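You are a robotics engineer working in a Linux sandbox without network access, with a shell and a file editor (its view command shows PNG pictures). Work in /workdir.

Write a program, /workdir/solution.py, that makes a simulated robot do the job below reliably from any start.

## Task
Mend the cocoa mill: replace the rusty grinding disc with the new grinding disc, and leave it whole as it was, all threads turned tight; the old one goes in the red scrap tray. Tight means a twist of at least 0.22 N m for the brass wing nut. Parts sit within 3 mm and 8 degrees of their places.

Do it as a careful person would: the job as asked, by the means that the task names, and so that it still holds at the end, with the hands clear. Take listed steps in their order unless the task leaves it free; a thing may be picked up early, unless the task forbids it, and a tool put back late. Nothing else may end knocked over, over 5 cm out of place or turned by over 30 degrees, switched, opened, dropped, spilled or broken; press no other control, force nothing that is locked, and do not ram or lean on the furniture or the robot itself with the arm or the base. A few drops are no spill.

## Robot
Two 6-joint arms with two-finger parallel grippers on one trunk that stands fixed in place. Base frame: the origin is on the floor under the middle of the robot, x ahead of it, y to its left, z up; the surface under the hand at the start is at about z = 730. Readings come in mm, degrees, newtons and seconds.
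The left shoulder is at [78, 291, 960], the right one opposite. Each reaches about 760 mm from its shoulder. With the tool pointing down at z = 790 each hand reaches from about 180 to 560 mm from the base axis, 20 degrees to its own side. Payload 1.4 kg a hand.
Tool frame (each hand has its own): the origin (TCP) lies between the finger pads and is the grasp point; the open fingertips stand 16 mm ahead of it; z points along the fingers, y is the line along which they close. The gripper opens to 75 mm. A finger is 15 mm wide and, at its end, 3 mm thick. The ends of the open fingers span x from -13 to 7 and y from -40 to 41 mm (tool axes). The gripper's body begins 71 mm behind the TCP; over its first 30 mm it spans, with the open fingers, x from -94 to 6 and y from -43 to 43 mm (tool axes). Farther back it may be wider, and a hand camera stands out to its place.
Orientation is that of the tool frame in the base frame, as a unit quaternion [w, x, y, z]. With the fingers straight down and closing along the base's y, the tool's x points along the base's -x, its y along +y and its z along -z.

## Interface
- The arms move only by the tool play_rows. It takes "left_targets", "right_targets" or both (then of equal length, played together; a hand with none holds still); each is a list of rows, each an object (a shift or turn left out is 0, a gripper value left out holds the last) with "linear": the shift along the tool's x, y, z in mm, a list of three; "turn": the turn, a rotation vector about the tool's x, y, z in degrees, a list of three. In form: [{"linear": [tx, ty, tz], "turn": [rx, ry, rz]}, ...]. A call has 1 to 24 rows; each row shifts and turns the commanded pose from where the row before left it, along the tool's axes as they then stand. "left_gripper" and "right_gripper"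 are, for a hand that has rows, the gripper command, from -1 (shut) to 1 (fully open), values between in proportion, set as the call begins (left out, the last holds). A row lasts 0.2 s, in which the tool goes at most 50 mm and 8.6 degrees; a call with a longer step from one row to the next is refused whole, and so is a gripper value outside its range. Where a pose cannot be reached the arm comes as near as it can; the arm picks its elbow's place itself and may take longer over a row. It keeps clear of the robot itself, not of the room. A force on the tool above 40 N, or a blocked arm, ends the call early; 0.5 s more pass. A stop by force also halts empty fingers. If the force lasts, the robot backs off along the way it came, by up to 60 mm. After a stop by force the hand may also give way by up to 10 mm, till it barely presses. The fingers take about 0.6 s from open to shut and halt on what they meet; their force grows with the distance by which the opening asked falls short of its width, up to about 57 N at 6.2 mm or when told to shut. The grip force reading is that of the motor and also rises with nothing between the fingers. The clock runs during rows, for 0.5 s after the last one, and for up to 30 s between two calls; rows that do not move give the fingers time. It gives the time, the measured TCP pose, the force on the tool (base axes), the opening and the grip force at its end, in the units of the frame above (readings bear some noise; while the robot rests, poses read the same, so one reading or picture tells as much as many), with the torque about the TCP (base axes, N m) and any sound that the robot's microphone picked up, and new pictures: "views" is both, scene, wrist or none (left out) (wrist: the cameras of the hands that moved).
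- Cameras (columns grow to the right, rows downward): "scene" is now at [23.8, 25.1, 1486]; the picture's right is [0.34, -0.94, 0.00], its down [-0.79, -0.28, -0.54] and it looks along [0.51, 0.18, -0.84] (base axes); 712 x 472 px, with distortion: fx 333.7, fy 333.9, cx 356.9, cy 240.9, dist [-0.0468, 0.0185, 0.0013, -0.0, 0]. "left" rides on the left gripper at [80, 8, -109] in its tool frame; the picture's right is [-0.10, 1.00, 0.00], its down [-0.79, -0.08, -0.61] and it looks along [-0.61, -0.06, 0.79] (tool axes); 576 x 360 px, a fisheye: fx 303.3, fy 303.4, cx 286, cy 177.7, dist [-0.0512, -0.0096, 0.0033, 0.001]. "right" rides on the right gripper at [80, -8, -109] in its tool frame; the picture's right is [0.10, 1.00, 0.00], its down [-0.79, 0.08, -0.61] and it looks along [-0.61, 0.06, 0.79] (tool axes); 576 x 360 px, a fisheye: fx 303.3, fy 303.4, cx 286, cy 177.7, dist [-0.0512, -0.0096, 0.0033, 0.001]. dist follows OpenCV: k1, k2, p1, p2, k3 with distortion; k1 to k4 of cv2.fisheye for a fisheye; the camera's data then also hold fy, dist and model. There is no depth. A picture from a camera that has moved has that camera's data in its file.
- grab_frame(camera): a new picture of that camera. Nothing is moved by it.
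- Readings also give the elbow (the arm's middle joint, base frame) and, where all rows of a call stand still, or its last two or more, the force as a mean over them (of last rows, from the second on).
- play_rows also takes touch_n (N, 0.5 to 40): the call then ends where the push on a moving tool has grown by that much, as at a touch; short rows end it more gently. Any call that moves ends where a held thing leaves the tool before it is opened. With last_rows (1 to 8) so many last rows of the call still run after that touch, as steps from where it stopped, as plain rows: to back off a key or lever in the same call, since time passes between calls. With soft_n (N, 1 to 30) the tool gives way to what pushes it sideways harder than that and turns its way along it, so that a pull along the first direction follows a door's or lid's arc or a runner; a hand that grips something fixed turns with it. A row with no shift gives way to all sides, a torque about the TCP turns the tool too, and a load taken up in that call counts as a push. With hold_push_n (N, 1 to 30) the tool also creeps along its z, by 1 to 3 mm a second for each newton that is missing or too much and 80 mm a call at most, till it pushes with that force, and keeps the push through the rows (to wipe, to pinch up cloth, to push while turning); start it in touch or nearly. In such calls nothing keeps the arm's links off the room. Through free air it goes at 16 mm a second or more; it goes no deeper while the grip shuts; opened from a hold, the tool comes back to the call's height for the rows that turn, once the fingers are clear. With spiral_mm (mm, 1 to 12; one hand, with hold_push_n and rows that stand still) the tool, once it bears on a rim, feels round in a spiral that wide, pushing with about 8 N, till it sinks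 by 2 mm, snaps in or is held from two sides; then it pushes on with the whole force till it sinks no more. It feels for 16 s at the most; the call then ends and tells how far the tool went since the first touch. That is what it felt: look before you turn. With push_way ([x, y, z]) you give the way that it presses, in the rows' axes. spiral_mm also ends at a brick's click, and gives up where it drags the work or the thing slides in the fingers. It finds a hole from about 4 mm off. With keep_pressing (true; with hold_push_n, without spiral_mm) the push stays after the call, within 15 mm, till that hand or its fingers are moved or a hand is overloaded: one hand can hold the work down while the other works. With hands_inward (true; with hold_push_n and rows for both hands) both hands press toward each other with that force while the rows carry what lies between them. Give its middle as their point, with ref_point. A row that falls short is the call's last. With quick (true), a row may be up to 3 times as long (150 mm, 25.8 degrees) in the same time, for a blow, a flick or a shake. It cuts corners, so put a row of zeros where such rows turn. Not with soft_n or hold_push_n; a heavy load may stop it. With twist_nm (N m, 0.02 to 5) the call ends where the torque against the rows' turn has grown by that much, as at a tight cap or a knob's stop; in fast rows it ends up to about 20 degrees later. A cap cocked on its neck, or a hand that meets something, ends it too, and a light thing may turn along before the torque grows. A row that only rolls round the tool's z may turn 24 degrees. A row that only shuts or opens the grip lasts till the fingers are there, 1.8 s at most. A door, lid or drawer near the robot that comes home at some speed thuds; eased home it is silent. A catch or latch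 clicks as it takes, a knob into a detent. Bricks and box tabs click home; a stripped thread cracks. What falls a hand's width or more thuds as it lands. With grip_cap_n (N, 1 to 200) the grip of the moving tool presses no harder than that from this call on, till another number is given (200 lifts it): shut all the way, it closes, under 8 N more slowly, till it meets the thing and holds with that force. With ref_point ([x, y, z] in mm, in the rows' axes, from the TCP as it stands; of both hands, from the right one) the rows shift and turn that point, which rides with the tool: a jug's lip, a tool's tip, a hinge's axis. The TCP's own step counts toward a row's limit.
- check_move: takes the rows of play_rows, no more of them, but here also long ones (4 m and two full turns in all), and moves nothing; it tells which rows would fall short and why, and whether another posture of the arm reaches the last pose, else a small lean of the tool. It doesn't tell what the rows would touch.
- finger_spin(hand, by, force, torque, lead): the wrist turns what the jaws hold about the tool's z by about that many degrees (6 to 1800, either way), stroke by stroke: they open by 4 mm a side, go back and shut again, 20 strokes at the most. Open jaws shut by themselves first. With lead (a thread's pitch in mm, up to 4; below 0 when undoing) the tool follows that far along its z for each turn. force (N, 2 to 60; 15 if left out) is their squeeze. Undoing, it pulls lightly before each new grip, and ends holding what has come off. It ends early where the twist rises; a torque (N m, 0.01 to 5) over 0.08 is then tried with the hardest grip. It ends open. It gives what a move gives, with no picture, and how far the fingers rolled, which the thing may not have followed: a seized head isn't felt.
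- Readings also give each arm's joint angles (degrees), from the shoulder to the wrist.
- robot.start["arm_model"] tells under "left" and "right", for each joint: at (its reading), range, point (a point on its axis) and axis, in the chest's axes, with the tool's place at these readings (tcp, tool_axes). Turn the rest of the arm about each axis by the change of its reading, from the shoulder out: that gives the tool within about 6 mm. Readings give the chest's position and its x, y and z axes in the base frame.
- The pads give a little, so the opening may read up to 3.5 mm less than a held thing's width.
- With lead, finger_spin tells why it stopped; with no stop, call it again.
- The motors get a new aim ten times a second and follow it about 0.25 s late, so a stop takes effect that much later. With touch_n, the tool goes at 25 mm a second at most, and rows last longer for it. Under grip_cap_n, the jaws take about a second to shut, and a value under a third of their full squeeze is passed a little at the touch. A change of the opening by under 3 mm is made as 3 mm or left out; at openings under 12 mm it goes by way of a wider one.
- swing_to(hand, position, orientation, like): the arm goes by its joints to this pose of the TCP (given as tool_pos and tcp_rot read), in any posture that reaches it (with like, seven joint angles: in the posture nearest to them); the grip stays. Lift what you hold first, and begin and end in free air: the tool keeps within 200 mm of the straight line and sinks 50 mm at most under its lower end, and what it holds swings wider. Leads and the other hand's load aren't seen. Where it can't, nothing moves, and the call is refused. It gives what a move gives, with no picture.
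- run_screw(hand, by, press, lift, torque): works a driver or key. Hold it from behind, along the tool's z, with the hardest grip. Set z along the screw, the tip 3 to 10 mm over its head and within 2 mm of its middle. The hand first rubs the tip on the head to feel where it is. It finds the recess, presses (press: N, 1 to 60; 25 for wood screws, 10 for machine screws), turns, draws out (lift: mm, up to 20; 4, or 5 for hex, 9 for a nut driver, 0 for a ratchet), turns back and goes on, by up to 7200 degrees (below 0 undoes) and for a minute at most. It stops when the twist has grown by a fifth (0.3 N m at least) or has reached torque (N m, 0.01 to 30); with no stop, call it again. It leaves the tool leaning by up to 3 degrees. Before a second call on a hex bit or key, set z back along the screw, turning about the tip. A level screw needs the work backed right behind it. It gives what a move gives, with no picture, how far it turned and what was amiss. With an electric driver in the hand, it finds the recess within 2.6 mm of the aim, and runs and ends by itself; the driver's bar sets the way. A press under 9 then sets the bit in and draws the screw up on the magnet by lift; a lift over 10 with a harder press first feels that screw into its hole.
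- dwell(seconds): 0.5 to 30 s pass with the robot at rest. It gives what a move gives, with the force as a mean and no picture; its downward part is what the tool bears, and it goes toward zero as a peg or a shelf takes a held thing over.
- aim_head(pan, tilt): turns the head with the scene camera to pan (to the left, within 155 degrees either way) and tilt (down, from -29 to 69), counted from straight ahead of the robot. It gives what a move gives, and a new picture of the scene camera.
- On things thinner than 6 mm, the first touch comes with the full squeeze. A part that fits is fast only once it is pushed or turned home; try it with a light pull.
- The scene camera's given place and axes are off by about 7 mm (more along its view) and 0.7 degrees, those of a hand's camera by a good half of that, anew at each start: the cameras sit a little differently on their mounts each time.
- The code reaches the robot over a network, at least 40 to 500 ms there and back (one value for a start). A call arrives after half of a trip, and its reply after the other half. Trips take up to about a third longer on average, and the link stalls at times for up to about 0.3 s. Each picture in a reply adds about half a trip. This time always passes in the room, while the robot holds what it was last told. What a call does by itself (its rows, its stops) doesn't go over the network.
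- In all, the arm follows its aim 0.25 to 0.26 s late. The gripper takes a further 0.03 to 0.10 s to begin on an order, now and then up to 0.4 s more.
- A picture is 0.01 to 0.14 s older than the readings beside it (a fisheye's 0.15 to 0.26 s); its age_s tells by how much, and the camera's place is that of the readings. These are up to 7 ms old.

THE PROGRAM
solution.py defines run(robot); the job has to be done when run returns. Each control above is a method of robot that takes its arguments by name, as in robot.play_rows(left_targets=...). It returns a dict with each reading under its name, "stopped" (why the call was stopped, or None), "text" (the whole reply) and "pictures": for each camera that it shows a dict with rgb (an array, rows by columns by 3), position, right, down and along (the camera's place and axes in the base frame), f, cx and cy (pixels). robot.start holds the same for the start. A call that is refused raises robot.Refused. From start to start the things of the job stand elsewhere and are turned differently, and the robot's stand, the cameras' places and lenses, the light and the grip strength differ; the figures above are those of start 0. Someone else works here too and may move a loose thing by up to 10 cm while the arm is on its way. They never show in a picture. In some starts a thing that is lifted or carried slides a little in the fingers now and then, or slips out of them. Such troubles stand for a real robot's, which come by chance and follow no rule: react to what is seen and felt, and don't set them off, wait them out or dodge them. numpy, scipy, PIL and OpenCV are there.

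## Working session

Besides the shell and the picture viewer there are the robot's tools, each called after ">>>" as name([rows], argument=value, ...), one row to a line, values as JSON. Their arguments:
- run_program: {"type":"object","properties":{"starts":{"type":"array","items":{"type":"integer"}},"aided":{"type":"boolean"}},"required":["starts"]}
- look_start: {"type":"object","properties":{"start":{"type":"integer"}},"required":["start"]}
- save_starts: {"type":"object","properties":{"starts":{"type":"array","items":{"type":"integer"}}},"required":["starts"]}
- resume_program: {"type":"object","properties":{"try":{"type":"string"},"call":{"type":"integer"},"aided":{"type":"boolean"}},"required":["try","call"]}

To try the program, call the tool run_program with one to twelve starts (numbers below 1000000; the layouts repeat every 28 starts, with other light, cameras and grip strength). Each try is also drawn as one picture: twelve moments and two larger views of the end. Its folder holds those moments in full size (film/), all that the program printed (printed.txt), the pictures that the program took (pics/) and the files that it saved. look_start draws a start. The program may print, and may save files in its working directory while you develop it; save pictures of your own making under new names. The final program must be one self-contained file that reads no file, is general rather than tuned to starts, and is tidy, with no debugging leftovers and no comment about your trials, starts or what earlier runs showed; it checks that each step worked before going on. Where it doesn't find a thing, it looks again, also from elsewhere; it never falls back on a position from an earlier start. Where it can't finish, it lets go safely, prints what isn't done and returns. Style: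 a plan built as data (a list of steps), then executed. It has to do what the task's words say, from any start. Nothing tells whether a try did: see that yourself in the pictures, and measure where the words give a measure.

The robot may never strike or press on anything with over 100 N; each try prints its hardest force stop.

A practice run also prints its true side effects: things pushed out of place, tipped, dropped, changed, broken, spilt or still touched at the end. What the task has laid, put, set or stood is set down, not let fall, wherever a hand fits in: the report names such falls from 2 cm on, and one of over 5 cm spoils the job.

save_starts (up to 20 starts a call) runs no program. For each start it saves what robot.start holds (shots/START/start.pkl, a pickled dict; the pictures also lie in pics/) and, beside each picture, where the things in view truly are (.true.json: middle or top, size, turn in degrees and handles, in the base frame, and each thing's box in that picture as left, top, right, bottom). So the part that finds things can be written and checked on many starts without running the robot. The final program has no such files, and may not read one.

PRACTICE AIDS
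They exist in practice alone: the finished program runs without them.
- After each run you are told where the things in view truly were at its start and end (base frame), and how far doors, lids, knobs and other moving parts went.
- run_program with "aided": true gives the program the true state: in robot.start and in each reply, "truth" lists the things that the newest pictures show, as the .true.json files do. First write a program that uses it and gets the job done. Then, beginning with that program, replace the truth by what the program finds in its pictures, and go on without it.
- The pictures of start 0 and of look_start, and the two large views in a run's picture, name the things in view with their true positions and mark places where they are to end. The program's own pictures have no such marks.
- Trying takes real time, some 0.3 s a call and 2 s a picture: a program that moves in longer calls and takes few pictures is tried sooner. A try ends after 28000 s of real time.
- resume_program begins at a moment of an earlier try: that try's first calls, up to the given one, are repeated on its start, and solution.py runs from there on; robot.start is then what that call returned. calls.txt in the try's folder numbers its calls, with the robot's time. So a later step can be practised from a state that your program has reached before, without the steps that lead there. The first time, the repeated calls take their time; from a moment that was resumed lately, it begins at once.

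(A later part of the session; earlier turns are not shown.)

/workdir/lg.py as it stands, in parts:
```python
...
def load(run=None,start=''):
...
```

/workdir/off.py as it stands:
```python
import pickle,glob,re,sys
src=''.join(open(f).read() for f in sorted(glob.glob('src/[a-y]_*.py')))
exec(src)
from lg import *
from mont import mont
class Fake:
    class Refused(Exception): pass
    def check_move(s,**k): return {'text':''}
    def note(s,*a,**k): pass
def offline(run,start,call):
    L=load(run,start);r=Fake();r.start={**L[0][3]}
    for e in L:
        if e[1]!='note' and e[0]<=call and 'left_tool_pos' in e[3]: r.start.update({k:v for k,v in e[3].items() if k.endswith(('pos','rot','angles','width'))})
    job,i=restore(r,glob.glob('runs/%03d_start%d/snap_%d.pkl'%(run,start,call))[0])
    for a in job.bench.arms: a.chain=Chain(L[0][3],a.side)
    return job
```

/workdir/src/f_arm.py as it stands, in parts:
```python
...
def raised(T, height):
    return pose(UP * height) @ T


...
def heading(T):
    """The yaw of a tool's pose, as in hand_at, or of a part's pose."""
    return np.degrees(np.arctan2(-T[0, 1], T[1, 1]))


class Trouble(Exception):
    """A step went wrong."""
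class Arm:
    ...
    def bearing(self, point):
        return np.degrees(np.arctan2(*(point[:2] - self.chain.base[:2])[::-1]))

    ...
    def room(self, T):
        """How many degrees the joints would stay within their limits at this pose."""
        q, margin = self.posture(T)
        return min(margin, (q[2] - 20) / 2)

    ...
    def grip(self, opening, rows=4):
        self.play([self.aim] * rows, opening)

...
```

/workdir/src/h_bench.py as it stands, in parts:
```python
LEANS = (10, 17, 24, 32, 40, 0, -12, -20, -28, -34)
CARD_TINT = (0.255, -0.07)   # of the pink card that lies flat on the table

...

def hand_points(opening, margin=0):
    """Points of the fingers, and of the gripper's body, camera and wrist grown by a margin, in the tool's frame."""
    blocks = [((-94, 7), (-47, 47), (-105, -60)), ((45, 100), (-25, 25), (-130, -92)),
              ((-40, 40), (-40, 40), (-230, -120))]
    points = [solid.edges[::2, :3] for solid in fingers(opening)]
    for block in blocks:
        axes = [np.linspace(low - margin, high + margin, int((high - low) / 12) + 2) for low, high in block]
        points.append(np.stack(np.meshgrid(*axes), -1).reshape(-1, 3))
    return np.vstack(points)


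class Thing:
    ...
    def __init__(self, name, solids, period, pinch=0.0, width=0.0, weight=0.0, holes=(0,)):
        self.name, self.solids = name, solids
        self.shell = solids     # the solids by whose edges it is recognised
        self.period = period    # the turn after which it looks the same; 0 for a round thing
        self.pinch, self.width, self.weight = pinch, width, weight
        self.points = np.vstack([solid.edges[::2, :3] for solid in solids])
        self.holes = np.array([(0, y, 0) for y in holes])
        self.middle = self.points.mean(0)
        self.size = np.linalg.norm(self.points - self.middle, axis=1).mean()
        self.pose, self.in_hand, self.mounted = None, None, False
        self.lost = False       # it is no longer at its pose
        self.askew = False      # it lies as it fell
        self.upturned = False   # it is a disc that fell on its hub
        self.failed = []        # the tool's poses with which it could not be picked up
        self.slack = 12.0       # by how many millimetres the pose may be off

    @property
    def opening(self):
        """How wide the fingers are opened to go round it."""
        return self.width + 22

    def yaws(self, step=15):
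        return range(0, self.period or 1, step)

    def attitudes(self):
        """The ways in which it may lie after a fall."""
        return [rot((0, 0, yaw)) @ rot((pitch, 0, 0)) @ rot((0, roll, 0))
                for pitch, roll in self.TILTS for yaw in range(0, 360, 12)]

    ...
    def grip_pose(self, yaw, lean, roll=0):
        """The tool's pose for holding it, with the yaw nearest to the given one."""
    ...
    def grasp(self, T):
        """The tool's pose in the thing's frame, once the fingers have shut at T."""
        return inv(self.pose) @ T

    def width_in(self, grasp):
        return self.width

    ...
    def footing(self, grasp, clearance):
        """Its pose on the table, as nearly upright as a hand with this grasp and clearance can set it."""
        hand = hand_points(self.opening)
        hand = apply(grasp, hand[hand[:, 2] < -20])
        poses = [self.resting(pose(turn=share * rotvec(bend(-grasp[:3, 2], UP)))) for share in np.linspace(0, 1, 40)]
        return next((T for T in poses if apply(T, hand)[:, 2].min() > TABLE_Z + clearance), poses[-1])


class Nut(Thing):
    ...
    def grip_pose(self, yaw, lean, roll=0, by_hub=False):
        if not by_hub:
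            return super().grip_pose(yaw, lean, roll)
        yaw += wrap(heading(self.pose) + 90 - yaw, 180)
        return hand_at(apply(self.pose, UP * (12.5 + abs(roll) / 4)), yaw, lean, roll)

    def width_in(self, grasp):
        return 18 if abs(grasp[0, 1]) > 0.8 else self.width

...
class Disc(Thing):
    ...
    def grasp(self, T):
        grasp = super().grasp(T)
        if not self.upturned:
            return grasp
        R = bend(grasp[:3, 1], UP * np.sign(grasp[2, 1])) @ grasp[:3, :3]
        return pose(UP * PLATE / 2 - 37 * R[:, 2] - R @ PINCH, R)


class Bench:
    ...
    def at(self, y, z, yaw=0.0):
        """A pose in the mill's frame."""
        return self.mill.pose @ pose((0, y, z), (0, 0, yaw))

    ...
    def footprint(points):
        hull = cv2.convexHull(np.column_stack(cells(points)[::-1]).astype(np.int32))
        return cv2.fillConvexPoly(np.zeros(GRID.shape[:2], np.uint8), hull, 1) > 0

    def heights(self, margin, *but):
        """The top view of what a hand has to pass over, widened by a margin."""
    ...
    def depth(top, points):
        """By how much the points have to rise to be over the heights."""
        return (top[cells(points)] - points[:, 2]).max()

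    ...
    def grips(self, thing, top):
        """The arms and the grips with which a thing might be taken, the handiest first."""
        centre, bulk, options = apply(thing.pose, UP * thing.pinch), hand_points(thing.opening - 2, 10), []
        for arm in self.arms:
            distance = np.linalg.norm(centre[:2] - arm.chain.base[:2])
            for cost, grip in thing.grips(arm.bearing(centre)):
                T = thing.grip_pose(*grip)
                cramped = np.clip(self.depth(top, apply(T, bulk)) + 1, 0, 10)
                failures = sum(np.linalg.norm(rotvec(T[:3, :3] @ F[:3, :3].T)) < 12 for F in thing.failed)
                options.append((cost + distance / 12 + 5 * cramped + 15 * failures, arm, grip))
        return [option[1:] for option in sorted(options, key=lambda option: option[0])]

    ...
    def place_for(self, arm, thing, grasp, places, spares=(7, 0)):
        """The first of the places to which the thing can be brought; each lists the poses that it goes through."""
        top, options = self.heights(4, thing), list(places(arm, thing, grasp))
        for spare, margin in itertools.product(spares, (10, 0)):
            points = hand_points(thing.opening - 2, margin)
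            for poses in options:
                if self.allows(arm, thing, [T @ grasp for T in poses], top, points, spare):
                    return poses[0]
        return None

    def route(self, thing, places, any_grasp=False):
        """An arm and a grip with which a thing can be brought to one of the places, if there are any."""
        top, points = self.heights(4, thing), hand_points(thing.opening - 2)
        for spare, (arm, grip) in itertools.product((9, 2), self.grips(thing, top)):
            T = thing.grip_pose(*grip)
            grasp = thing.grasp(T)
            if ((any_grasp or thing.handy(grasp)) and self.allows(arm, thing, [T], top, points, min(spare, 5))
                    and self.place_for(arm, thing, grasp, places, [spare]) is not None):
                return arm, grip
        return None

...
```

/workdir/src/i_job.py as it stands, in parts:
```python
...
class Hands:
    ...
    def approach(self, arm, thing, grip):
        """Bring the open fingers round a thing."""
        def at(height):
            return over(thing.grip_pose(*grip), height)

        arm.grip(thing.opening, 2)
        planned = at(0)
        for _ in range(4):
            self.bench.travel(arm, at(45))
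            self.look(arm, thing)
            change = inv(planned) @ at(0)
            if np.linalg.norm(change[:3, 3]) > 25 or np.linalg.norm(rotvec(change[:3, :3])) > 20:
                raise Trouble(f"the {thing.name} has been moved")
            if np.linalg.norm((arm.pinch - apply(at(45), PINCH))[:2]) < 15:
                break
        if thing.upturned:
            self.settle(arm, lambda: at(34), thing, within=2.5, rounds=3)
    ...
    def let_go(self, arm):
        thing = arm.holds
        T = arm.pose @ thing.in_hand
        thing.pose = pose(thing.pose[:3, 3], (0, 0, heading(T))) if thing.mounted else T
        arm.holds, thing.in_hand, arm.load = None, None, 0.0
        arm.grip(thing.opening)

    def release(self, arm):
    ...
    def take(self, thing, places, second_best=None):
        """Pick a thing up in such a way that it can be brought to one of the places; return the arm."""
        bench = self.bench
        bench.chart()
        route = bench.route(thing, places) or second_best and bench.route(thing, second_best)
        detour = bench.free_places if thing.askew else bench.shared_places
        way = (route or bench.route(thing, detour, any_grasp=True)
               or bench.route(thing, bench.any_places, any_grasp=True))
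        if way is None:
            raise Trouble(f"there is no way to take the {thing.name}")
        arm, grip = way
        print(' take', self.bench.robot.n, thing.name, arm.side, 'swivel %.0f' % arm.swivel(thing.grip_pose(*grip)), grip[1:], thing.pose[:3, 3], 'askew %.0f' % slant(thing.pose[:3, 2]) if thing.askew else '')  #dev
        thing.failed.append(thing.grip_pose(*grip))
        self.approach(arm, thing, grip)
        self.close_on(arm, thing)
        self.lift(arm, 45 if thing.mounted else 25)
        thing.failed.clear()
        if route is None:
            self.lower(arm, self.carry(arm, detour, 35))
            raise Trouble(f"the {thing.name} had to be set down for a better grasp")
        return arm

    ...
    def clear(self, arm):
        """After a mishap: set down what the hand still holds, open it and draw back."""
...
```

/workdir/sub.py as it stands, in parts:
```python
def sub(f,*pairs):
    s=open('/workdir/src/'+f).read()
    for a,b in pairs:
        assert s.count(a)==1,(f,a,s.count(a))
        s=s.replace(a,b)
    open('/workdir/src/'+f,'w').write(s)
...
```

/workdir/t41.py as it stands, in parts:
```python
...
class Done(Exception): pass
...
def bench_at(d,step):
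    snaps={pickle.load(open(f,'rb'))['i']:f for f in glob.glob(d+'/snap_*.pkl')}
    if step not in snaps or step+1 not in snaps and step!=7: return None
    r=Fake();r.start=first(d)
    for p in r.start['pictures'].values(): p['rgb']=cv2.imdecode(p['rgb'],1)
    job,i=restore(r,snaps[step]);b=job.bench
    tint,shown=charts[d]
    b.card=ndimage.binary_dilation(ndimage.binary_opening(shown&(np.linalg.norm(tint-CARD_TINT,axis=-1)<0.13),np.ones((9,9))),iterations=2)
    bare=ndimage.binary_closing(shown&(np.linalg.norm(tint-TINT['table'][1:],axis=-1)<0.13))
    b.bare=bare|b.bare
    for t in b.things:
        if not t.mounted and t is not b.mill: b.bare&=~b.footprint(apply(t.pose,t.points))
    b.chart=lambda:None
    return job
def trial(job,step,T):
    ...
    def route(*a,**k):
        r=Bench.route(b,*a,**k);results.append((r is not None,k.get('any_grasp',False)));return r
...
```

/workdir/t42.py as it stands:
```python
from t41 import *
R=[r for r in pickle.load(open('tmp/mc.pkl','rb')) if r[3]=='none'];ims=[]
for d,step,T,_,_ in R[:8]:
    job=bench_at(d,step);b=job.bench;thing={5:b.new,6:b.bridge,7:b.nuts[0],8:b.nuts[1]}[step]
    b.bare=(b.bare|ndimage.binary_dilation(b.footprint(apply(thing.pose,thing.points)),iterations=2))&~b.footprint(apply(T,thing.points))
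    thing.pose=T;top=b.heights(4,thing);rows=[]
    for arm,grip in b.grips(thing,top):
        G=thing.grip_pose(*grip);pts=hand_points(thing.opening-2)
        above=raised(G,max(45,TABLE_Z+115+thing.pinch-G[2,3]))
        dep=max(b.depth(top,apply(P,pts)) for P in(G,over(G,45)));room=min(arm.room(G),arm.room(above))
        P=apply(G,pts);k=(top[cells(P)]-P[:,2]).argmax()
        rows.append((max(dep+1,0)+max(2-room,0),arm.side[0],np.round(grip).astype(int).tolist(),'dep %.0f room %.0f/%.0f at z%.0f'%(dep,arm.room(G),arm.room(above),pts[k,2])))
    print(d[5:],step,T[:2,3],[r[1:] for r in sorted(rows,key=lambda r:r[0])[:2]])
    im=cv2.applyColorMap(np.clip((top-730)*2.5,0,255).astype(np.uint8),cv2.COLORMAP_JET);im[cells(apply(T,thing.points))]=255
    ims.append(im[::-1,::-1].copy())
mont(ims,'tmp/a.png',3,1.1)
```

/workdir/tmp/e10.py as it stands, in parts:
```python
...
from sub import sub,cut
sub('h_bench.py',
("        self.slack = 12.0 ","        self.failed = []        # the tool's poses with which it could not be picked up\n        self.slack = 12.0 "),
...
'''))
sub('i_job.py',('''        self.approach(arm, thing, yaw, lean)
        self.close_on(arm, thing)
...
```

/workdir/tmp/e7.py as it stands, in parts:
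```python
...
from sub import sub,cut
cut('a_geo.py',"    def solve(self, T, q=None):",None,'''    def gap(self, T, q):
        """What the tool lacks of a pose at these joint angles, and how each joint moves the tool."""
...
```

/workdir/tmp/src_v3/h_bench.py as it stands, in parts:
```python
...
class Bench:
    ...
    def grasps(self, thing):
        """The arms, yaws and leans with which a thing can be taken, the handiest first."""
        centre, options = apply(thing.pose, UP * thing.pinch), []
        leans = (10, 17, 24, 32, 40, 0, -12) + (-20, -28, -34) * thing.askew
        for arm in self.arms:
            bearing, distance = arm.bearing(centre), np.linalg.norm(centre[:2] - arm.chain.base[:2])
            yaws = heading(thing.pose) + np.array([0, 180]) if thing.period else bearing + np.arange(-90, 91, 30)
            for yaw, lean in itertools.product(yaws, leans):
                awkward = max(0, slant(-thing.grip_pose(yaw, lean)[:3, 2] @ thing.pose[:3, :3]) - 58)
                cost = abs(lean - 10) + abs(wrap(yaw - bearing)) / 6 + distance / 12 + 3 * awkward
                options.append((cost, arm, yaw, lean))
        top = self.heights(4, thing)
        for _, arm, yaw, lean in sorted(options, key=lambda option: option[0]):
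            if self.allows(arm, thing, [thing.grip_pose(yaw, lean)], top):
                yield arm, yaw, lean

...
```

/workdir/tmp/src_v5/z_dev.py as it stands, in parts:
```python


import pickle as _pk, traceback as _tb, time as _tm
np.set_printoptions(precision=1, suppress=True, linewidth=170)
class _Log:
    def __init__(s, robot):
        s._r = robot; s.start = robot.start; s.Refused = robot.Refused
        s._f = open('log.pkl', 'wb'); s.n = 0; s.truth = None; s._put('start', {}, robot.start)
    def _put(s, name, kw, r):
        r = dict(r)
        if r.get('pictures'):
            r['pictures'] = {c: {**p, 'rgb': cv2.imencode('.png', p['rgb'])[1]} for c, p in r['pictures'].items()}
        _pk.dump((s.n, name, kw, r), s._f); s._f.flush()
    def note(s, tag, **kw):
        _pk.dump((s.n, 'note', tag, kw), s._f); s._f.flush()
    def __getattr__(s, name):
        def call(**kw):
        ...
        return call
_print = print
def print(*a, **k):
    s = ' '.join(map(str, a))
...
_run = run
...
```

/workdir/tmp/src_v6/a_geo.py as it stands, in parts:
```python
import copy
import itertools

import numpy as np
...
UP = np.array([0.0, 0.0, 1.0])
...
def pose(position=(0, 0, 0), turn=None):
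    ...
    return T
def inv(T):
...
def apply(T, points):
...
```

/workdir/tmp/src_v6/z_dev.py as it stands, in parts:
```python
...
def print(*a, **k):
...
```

View /workdir/tmp/a.png

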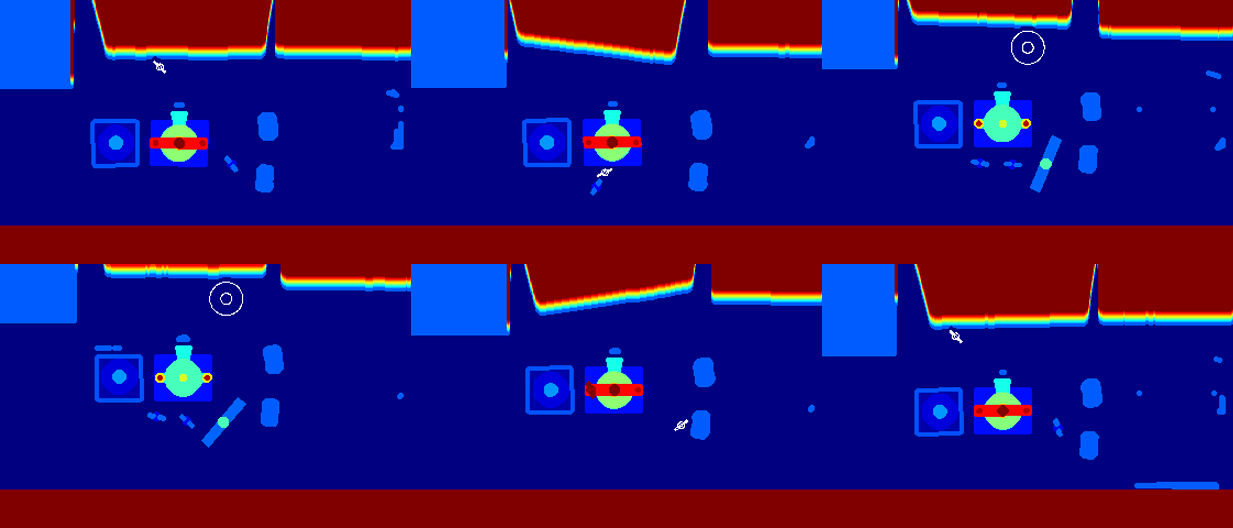

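```bash
cd /workdir && grep -n "\.opening\|def opening" src/[a-w]_*.py | cut -c1-150; python3 - <<'E'
from sub import *
sub('a_geo.py',('import copy\nimport itertools','import copy\nimport functools\nimport itertools'))
sub('h_bench.py',('''def hand_points(opening, margin=0):''','''@functools.lru_cache
def hand_points(opening, margin=0):'''),
('''    @property
    def opening(self):
        """How wide the fingers are opened to go round it."""
        return self.width + 22
''','''    def opening(self, grasp):
        """How wide the fingers are opened to go round it."""
        return self.width_in(grasp) + 22
'''),('hand = hand_points(self.opening)','hand = hand_points(self.opening(grasp))'),
('''    @property
    def opening(self):
        return 36 if self.upturned else super().opening
''','''    def opening(self, grasp):
        return 36 if self.upturned else super().opening(grasp)
'''),
('''        centre, bulk, options = apply(thing.pose, UP * thing.pinch), hand_points(thing.opening - 2, 10), []
''','''        centre, options = apply(thing.pose, UP * thing.pinch), []
'''),
('''                cramped = np.clip''','''                bulk = hand_points(thing.opening(thing.grasp(T)) - 2, 10)
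                cramped = np.clip'''),
('points = hand_points(thing.opening - 2, margin)','points = hand_points(thing.opening(grasp) - 2, margin)'),
('''        top, points = self.heights(4, thing), hand_points(thing.opening - 2)
''','''        top = self.heights(4, thing)
'''),
('''            grasp = thing.grasp(T)
            if ((any''','''            grasp = thing.grasp(T)
            points = hand_points(thing.opening(grasp) - 2)
            if ((any'''))
sub('i_job.py',('''        arm.grip(thing.opening, 2)
        planned = at(0)
''','''        planned = at(0)
        arm.grip(thing.opening(thing.grasp(planned)), 2)
'''),('''        T = arm.pose @ thing.in_hand
        thing.pose = pose(thing.pose[:3, 3], (0, 0, heading(T))) if thing.mounted else T
        arm.holds, thing.in_hand, arm.load = None, None, 0.0
        arm.grip(thing.opening)
''','''        T, opening = arm.pose @ thing.in_hand, thing.opening(inv(thing.in_hand))
        thing.pose = pose(thing.pose[:3, 3], (0, 0, heading(T))) if thing.mounted else T
        arm.holds, thing.in_hand, arm.load = None, None, 0.0
        arm.grip(opening)
'''))
E
grep -n "\.opening" src/x*.py | cut -c1-100; time timeout 570 python3 t41.py 16 2 | tail -40
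```

```text
src/h_bench.py:45:    def opening(self):
src/h_bench.py:118:        hand = hand_points(self.opening)
src/h_bench.py:165:    def opening(self):
src/h_bench.py:166:        return 36 if self.upturned else super().opening
src/h_bench.py:535:        centre, bulk, options = apply(thing.pose, UP * thing.pinch), hand_points(thing.opening - 2, 10), []
src/h_bench.py:576:            points = hand_points(thing.opening - 2, margin)
src/h_bench.py:584:        top, points = self.heights(4, thing), hand_points(thing.opening - 2)
src/i_job.py:69:        arm.grip(thing.opening, 2)
src/i_job.py:109:        arm.grip(thing.opening)
5 Counter({'direct': 357, 'none': 9, 'detour': 2}) 5.2 s
6 Counter({'direct': 358, 'detour': 10}) 0.9 s
7 Counter({'direct': 324, 'detour': 38, 'none': 6}) 1.6 s
8 Counter({'direct': 312, 'detour': 37, 'none': 3}) 1.3 s
030_start18 7 [595.6 124.7] -46
030_start18 7 [588.4 172.6] -53
030_start20 7 [307.6  31.7] -155
039_start28 5 [648.7  -0.9] 42
039_start28 5 [646.9  15.6] -27
039_start28 5 [643.7  -5.7] 4
039_start28 5 [638.6  -5.1] 44
039_start28 8 [359.3 189.5] -18
039_start29 7 [534.1  63.4] -63
040_start39 5 [683.7 -56.7] -14
040_start39 5 [676.1 -84.9] -5
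040_start39 5 [687.7 -38.1] 17
040_start39 5 [656.8  18.4] -17
040_start39 5 [664.9  -9.8] -20
040_start39 8 [386.3 207. ] 18
040_start43 8 [ 457.2 -195.5] 63
040_start46 7 [580.7 195.5] -44
040_start46 7 [586.8 165.4] 18
real	3m14.069s
user	6m19.287s
sys	0m1.476s
```

```bash
cd /workdir && sed -i 's/pts=hand_points(thing.opening-2)/pts=hand_points(thing.opening(thing.grasp(G))-2)/; s/for d,step,T,_,_ in R\[:8\]:/for d,step,T,_,_ in [r for r in R if r[1]>5][:9]:/' t42.py && python3 t42.py | cut -c1-220
```

```text
030_start18 7 [595.6 124.7] [('l', [44, 32, -12, 1], 'dep 2 room 26/22 at z10'), ('l', [44, 24, -12, 1], 'dep 3 room 23/18 at z10')]
030_start18 7 [588.4 172.6] [('l', [217, -28, -12, 1], 'dep -2 room 2/2 at z15'), ('l', [217, -34, 12, 1], 'dep -3 room 2/2 at z14')]
030_start20 7 [307.6  31.7] [('l', [-155, 10, 12, 0], 'dep 1 room 8/8 at z-1'), ('r', [25, 10, -12, 0], 'dep 2 room 33/27 at z-13')]
039_start28 8 [359.3 189.5] [('l', [-18, 40, 12, 0], 'dep 0 room 17/26 at z15'), ('r', [-18, 40, 12, 0], 'dep 0 room 16/10 at z15')]
039_start29 7 [534.1  63.4] [('l', [27, 32, 0, 1], 'dep -1 room 22/16 at z15'), ('l', [27, 24, -12, 1], 'dep 0 room 27/23 at z15')]
040_start39 8 [386.3 207. ] [('l', [18, 0, -12, 0], 'dep -1 room 50/43 at z10'), ('l', [18, 32, -12, 0], 'dep -0 room 24/33 at z15')]
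040_start43 8 [ 457.2 -195.5] [('r', [63, -20, -12, 0], 'dep 4 room 25/16 at z15'), ('r', [63, -12, -12, 0], 'dep 5 room 31/26 at z15')]
040_start46 7 [580.7 195.5] [('l', [46, 40, -12, 1], 'dep 5 room 35/32 at z14'), ('l', [-44, 17, 12, 0], 'dep 6 room 24/19 at z15')]
040_start46 7 [586.8 165.4] [('l', [18, 40, -12, 0], 'dep 1 room 37/34 at z15'), ('l', [18, 32, -12, 0], 'dep 2 room 33/29 at z15')]
```

```bash
cd /workdir && cp tmp/mc.pkl tmp/mc0.pkl && python3 - <<'E'
from sub import *
sub('h_bench.py',('''CARD_TINT''' + ''' = (0.255''','''PLAYS = (22, 11)   # by how much the fingers open wider than a thing: as a rule, and where it is hemmed in
CARD_TINT = (0.255'''),
('''        return self.width_in(grasp) + 22
''','''        return self.width_in(grasp) + self.play
'''),('''        self.slack = 12.0       # by how many millimetres the pose may be off
''','''        self.slack = 12.0       # by how many millimetres the pose may be off
        self.play = PLAYS[0]
'''),('''    def route(self, thing, places, any_grasp=False):''','''    def route(self, thing, places, any_grasp):'''))
sub('i_job.py',('''        route = bench.route(thing, places) or second_best and bench.route(thing, second_best)
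        detour = bench.free_places if thing.askew else bench.shared_places
        way = (route or bench.route(thing, detour, any_grasp=True)
               or bench.route(thing, bench.any_places, any_grasp=True))
        if way is None:
            raise Trouble(f"there is no way to take the {thing.name}")
''','''        detour = bench.free_places if thing.askew else bench.shared_places
        choices = [(places, False), (second_best, False), (detour, True), (bench.any_places, True)]
        for play, (goal, for_now) in itertools.product(PLAYS, choices):
            thing.play = play
            way = goal and bench.route(thing, goal, any_grasp=for_now)
            if way:
                break
        else:
            raise Trouble(f"there is no way to take the {thing.name}")
'''),('''        thing.failed.clear()
        if route is None:
''','''        thing.failed, thing.play = [], PLAYS[0]
        if for_now:
'''))
E
cat > t43.py <<'E'
from t41 import *
R=[r for r in pickle.load(open('tmp/mc0.pkl','rb')) if r[3]=='none']
for d,step,T,_,_ in R:
    job=bench_at(d,step);t=time.time();print(d[5:],step,T[:2,3],trial(job,step,T),'%.0f'%(time.time()-t),end='; ')
E
python3 t43.py
```

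```text
030_start18 7 [595.6 124.7] direct 1; 030_start18 7 [588.4 172.6] direct 1; 030_start20 7 [307.6  31.7] detour 1; 039_start28 5 [648.7  -0.9] none 8; 039_start28 5 [646.9  15.6] none 8; 039_start28 5 [643.7  -5.7] none 9; 039_start28 5 [638.6  -5.1] none 9; 039_start28 8 [359.3 189.5] detour 1; 039_start29 7 [534.1  63.4] direct 1; 040_start39 5 [683.7 -56.7] none 9; 040_start39 5 [676.1 -84.9] none 9; 040_start39 5 [687.7 -38.1] none 9; 040_start39 5 [656.8  18.4] none 11; 040_start39 5 [664.9  -9.8] none 10; 040_start39 8 [386.3 207. ] detour 1; 040_start43 8 [ 457.2 -195.5] detour 1; 040_start46 7 [580.7 195.5] direct 1; 040_start46 7 [586.8 165.4] direct 1; 
```

```bash
cd /workdir && cat > t44.py <<'E'
from t41 import *
R=[r for r in pickle.load(open('tmp/mc0.pkl','rb')) if r[3]=='none' and r[1]==5]
for d,step,T,_,_ in R:
    job=bench_at(d,step);b=job.bench;thing=b.new
    b.bare=(b.bare|ndimage.binary_dilation(b.footprint(apply(thing.pose,thing.points)),iterations=2))&~b.footprint(apply(T,thing.points))
    thing.pose=T;top=b.heights(4,thing);s=''
    for arm in b.arms:
        for lean in (32,40,44):
            G=thing.grip_pose(arm.bearing(T[:3,3]),lean);pts=hand_points(50)
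            s+=' %s%d d%.0f r%.0f/%.0f/%.0f'%(arm.side[0],lean,b.depth(top,apply(G,pts)),arm.room(G),arm.room(raised(G,20)),arm.room(raised(G,45)))
    print(T[:2,3],s)
E
python3 t44.py
```

```text
[648.7  -0.9]  l32 d-7 r-115/-121/-134 l40 d12 r13/12/12 l44 d21 r18/18/17 r32 d-7 r-159/-175/-212 r40 d-8 r3/2/-1 r44 d-8 r12/12/11
[646.9  15.6]  l32 d-7 r-52/-61/-79 l40 d12 r16/16/15 l44 d21 r20/20/20 r32 d-7 r-194/-228/-249 r40 d-8 r-57/-61/-75 r44 d-8 r9/9/8
[643.7  -5.7]  l32 d-7 r-102/-108/-122 l40 d12 r13/13/12 l44 d21 r18/18/18 r32 d-7 r-118/-134/-161 r40 d-8 r8/7/6 r44 d-8 r14/14/14
[638.6  -5.1]  l32 d-7 r-70/-78/-94 l40 d12 r15/15/14 l44 d21 r20/20/19 r32 d-7 r-145/-151/-158 r40 d-8 r10/10/9 r44 d-8 r16/16/15
[683.7 -56.7]  l32 d-7 r-75/-335/-363 l40 d-8 r-175/-185/-208 l44 d1 r-81/-89/-105 r32 d-7 r-228/-245/-262 r40 d-8 r-80/-84/-95 r44 d-8 r7/7/6
[676.1 -84.9]  l32 d-7 r-338/-380/-421 l40 d-8 r-221/-243/-281 l44 d-8 r-127/-135/-150 r32 d-7 r-143/-149/-155 r40 d-8 r8/8/7 r44 d-4 r15/15/14
[687.7 -38.1]  l32 d-7 r-318/-72/-313 l40 d-3 r-146/-156/-175 l44 d8 r-56/-66/-73 r32 d-7 r-287/-302/-551 r40 d-8 r-104/-120/-120 r44 d-8 r-49/-50/-62
[656.8  18.4]  l32 d-2 r-106/-112/-126 l40 d17 r13/13/12 l44 d26 r18/18/18 r32 d-7 r-269/-280/-313 r40 d-8 r-124/-126/-135 r44 d-8 r1/1/-25
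[664.9  -9.8]  l32 d-7 r-172/-187/-225 l40 d12 r-0/-2/-40 l44 d21 r11/11/10 r32 d-7 r-241/-252/-270 r40 d-8 r-90/-94/-104 r44 d-8 r6/6/5
```

```bash
cd /workdir && ls && wc -l src/*.py && cat build.sh final.sh res.sh && cat head.txt
```

```text
__pycache__
ba.py
build.sh
final.sh
head.txt
hv.py
lg.py
mdl.py
mont.py
off.py
pics
res.sh
runs
shots
solution.py
src
start0
sub.py
t1.py
t10.py
t11.py
t12.py
t13.py
t14.py
t15.py
t16.py
t17.py
t18.py
t19.py
t2.py
t20.py
t21.py
t22.py
t23.py
t24.py
t25.py
t26.py
t27.py
t28.py
t29.py
t3.py
t30.py
t31.py
t32.py
t33.py
t34.py
t35.py
t36.py
t37.py
t38.py
t39.py
t4.py
t40.py
t41.py
t42.py
t43.py
t44.py
t5.py
t6.py
t7.py
t8.py
t9.py
tab.py
tmp
   101 src/a_geo.py
    54 src/b_cam.py
   100 src/c_shape.py
   136 src/d_fit.py
    67 src/e_models.py
   227 src/f_arm.py
   169 src/g_view.py
   601 src/h_bench.py
   529 src/i_job.py
    47 src/w_run.py
    44 src/x1.py
     8 src/x10.py
    17 src/x11.py
    10 src/x12.py
    55 src/x2.py
    55 src/x3.py
    35 src/x4.py
    40 src/x5.py
     6 src/x6.py
    18 src/x7.py
    25 src/x8.py
    18 src/x9.py
    31 src/xdev.py
    26 src/y_dev.py
    27 src/z_dev.py
  2446 total
# build.sh [settings]: dev build
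(cat src/[a-w]_*.py | sed 's/^    job = Job(robot)$/    job = job if SNAP else Job(robot)/'; cat src/y_dev.py; echo "$1"; cat $2 src/z_dev.py) > solution.py; python3 -m py_compile solution.py
(cat head.txt; cat src/[a-w]_*.py | grep -v '#dev$') > ${1:-solution.py}; python3 -m py_compile ${1:-solution.py}
# res.sh RUN START CALL [settings] [extra file]
d=/workdir/runs/$(printf %03d $1)_start$2
sh build.sh "SNAP='$d/snap_$3.pkl'; $4" $5; basename $d
"""Mend the cocoa mill: exchange its grinding disc and turn the wing nuts tight again.

The parts are known by their shapes and colours. The head's camera finds them on the table; the hands' cameras fit
them edge by edge, and so tell where the hand truly is and how it holds a part. The steps are listed in PLAN.
Lengths are in millimetres, angles in degrees, and poses are 4 x 4 matrices in the robot's base frame.
"""
```

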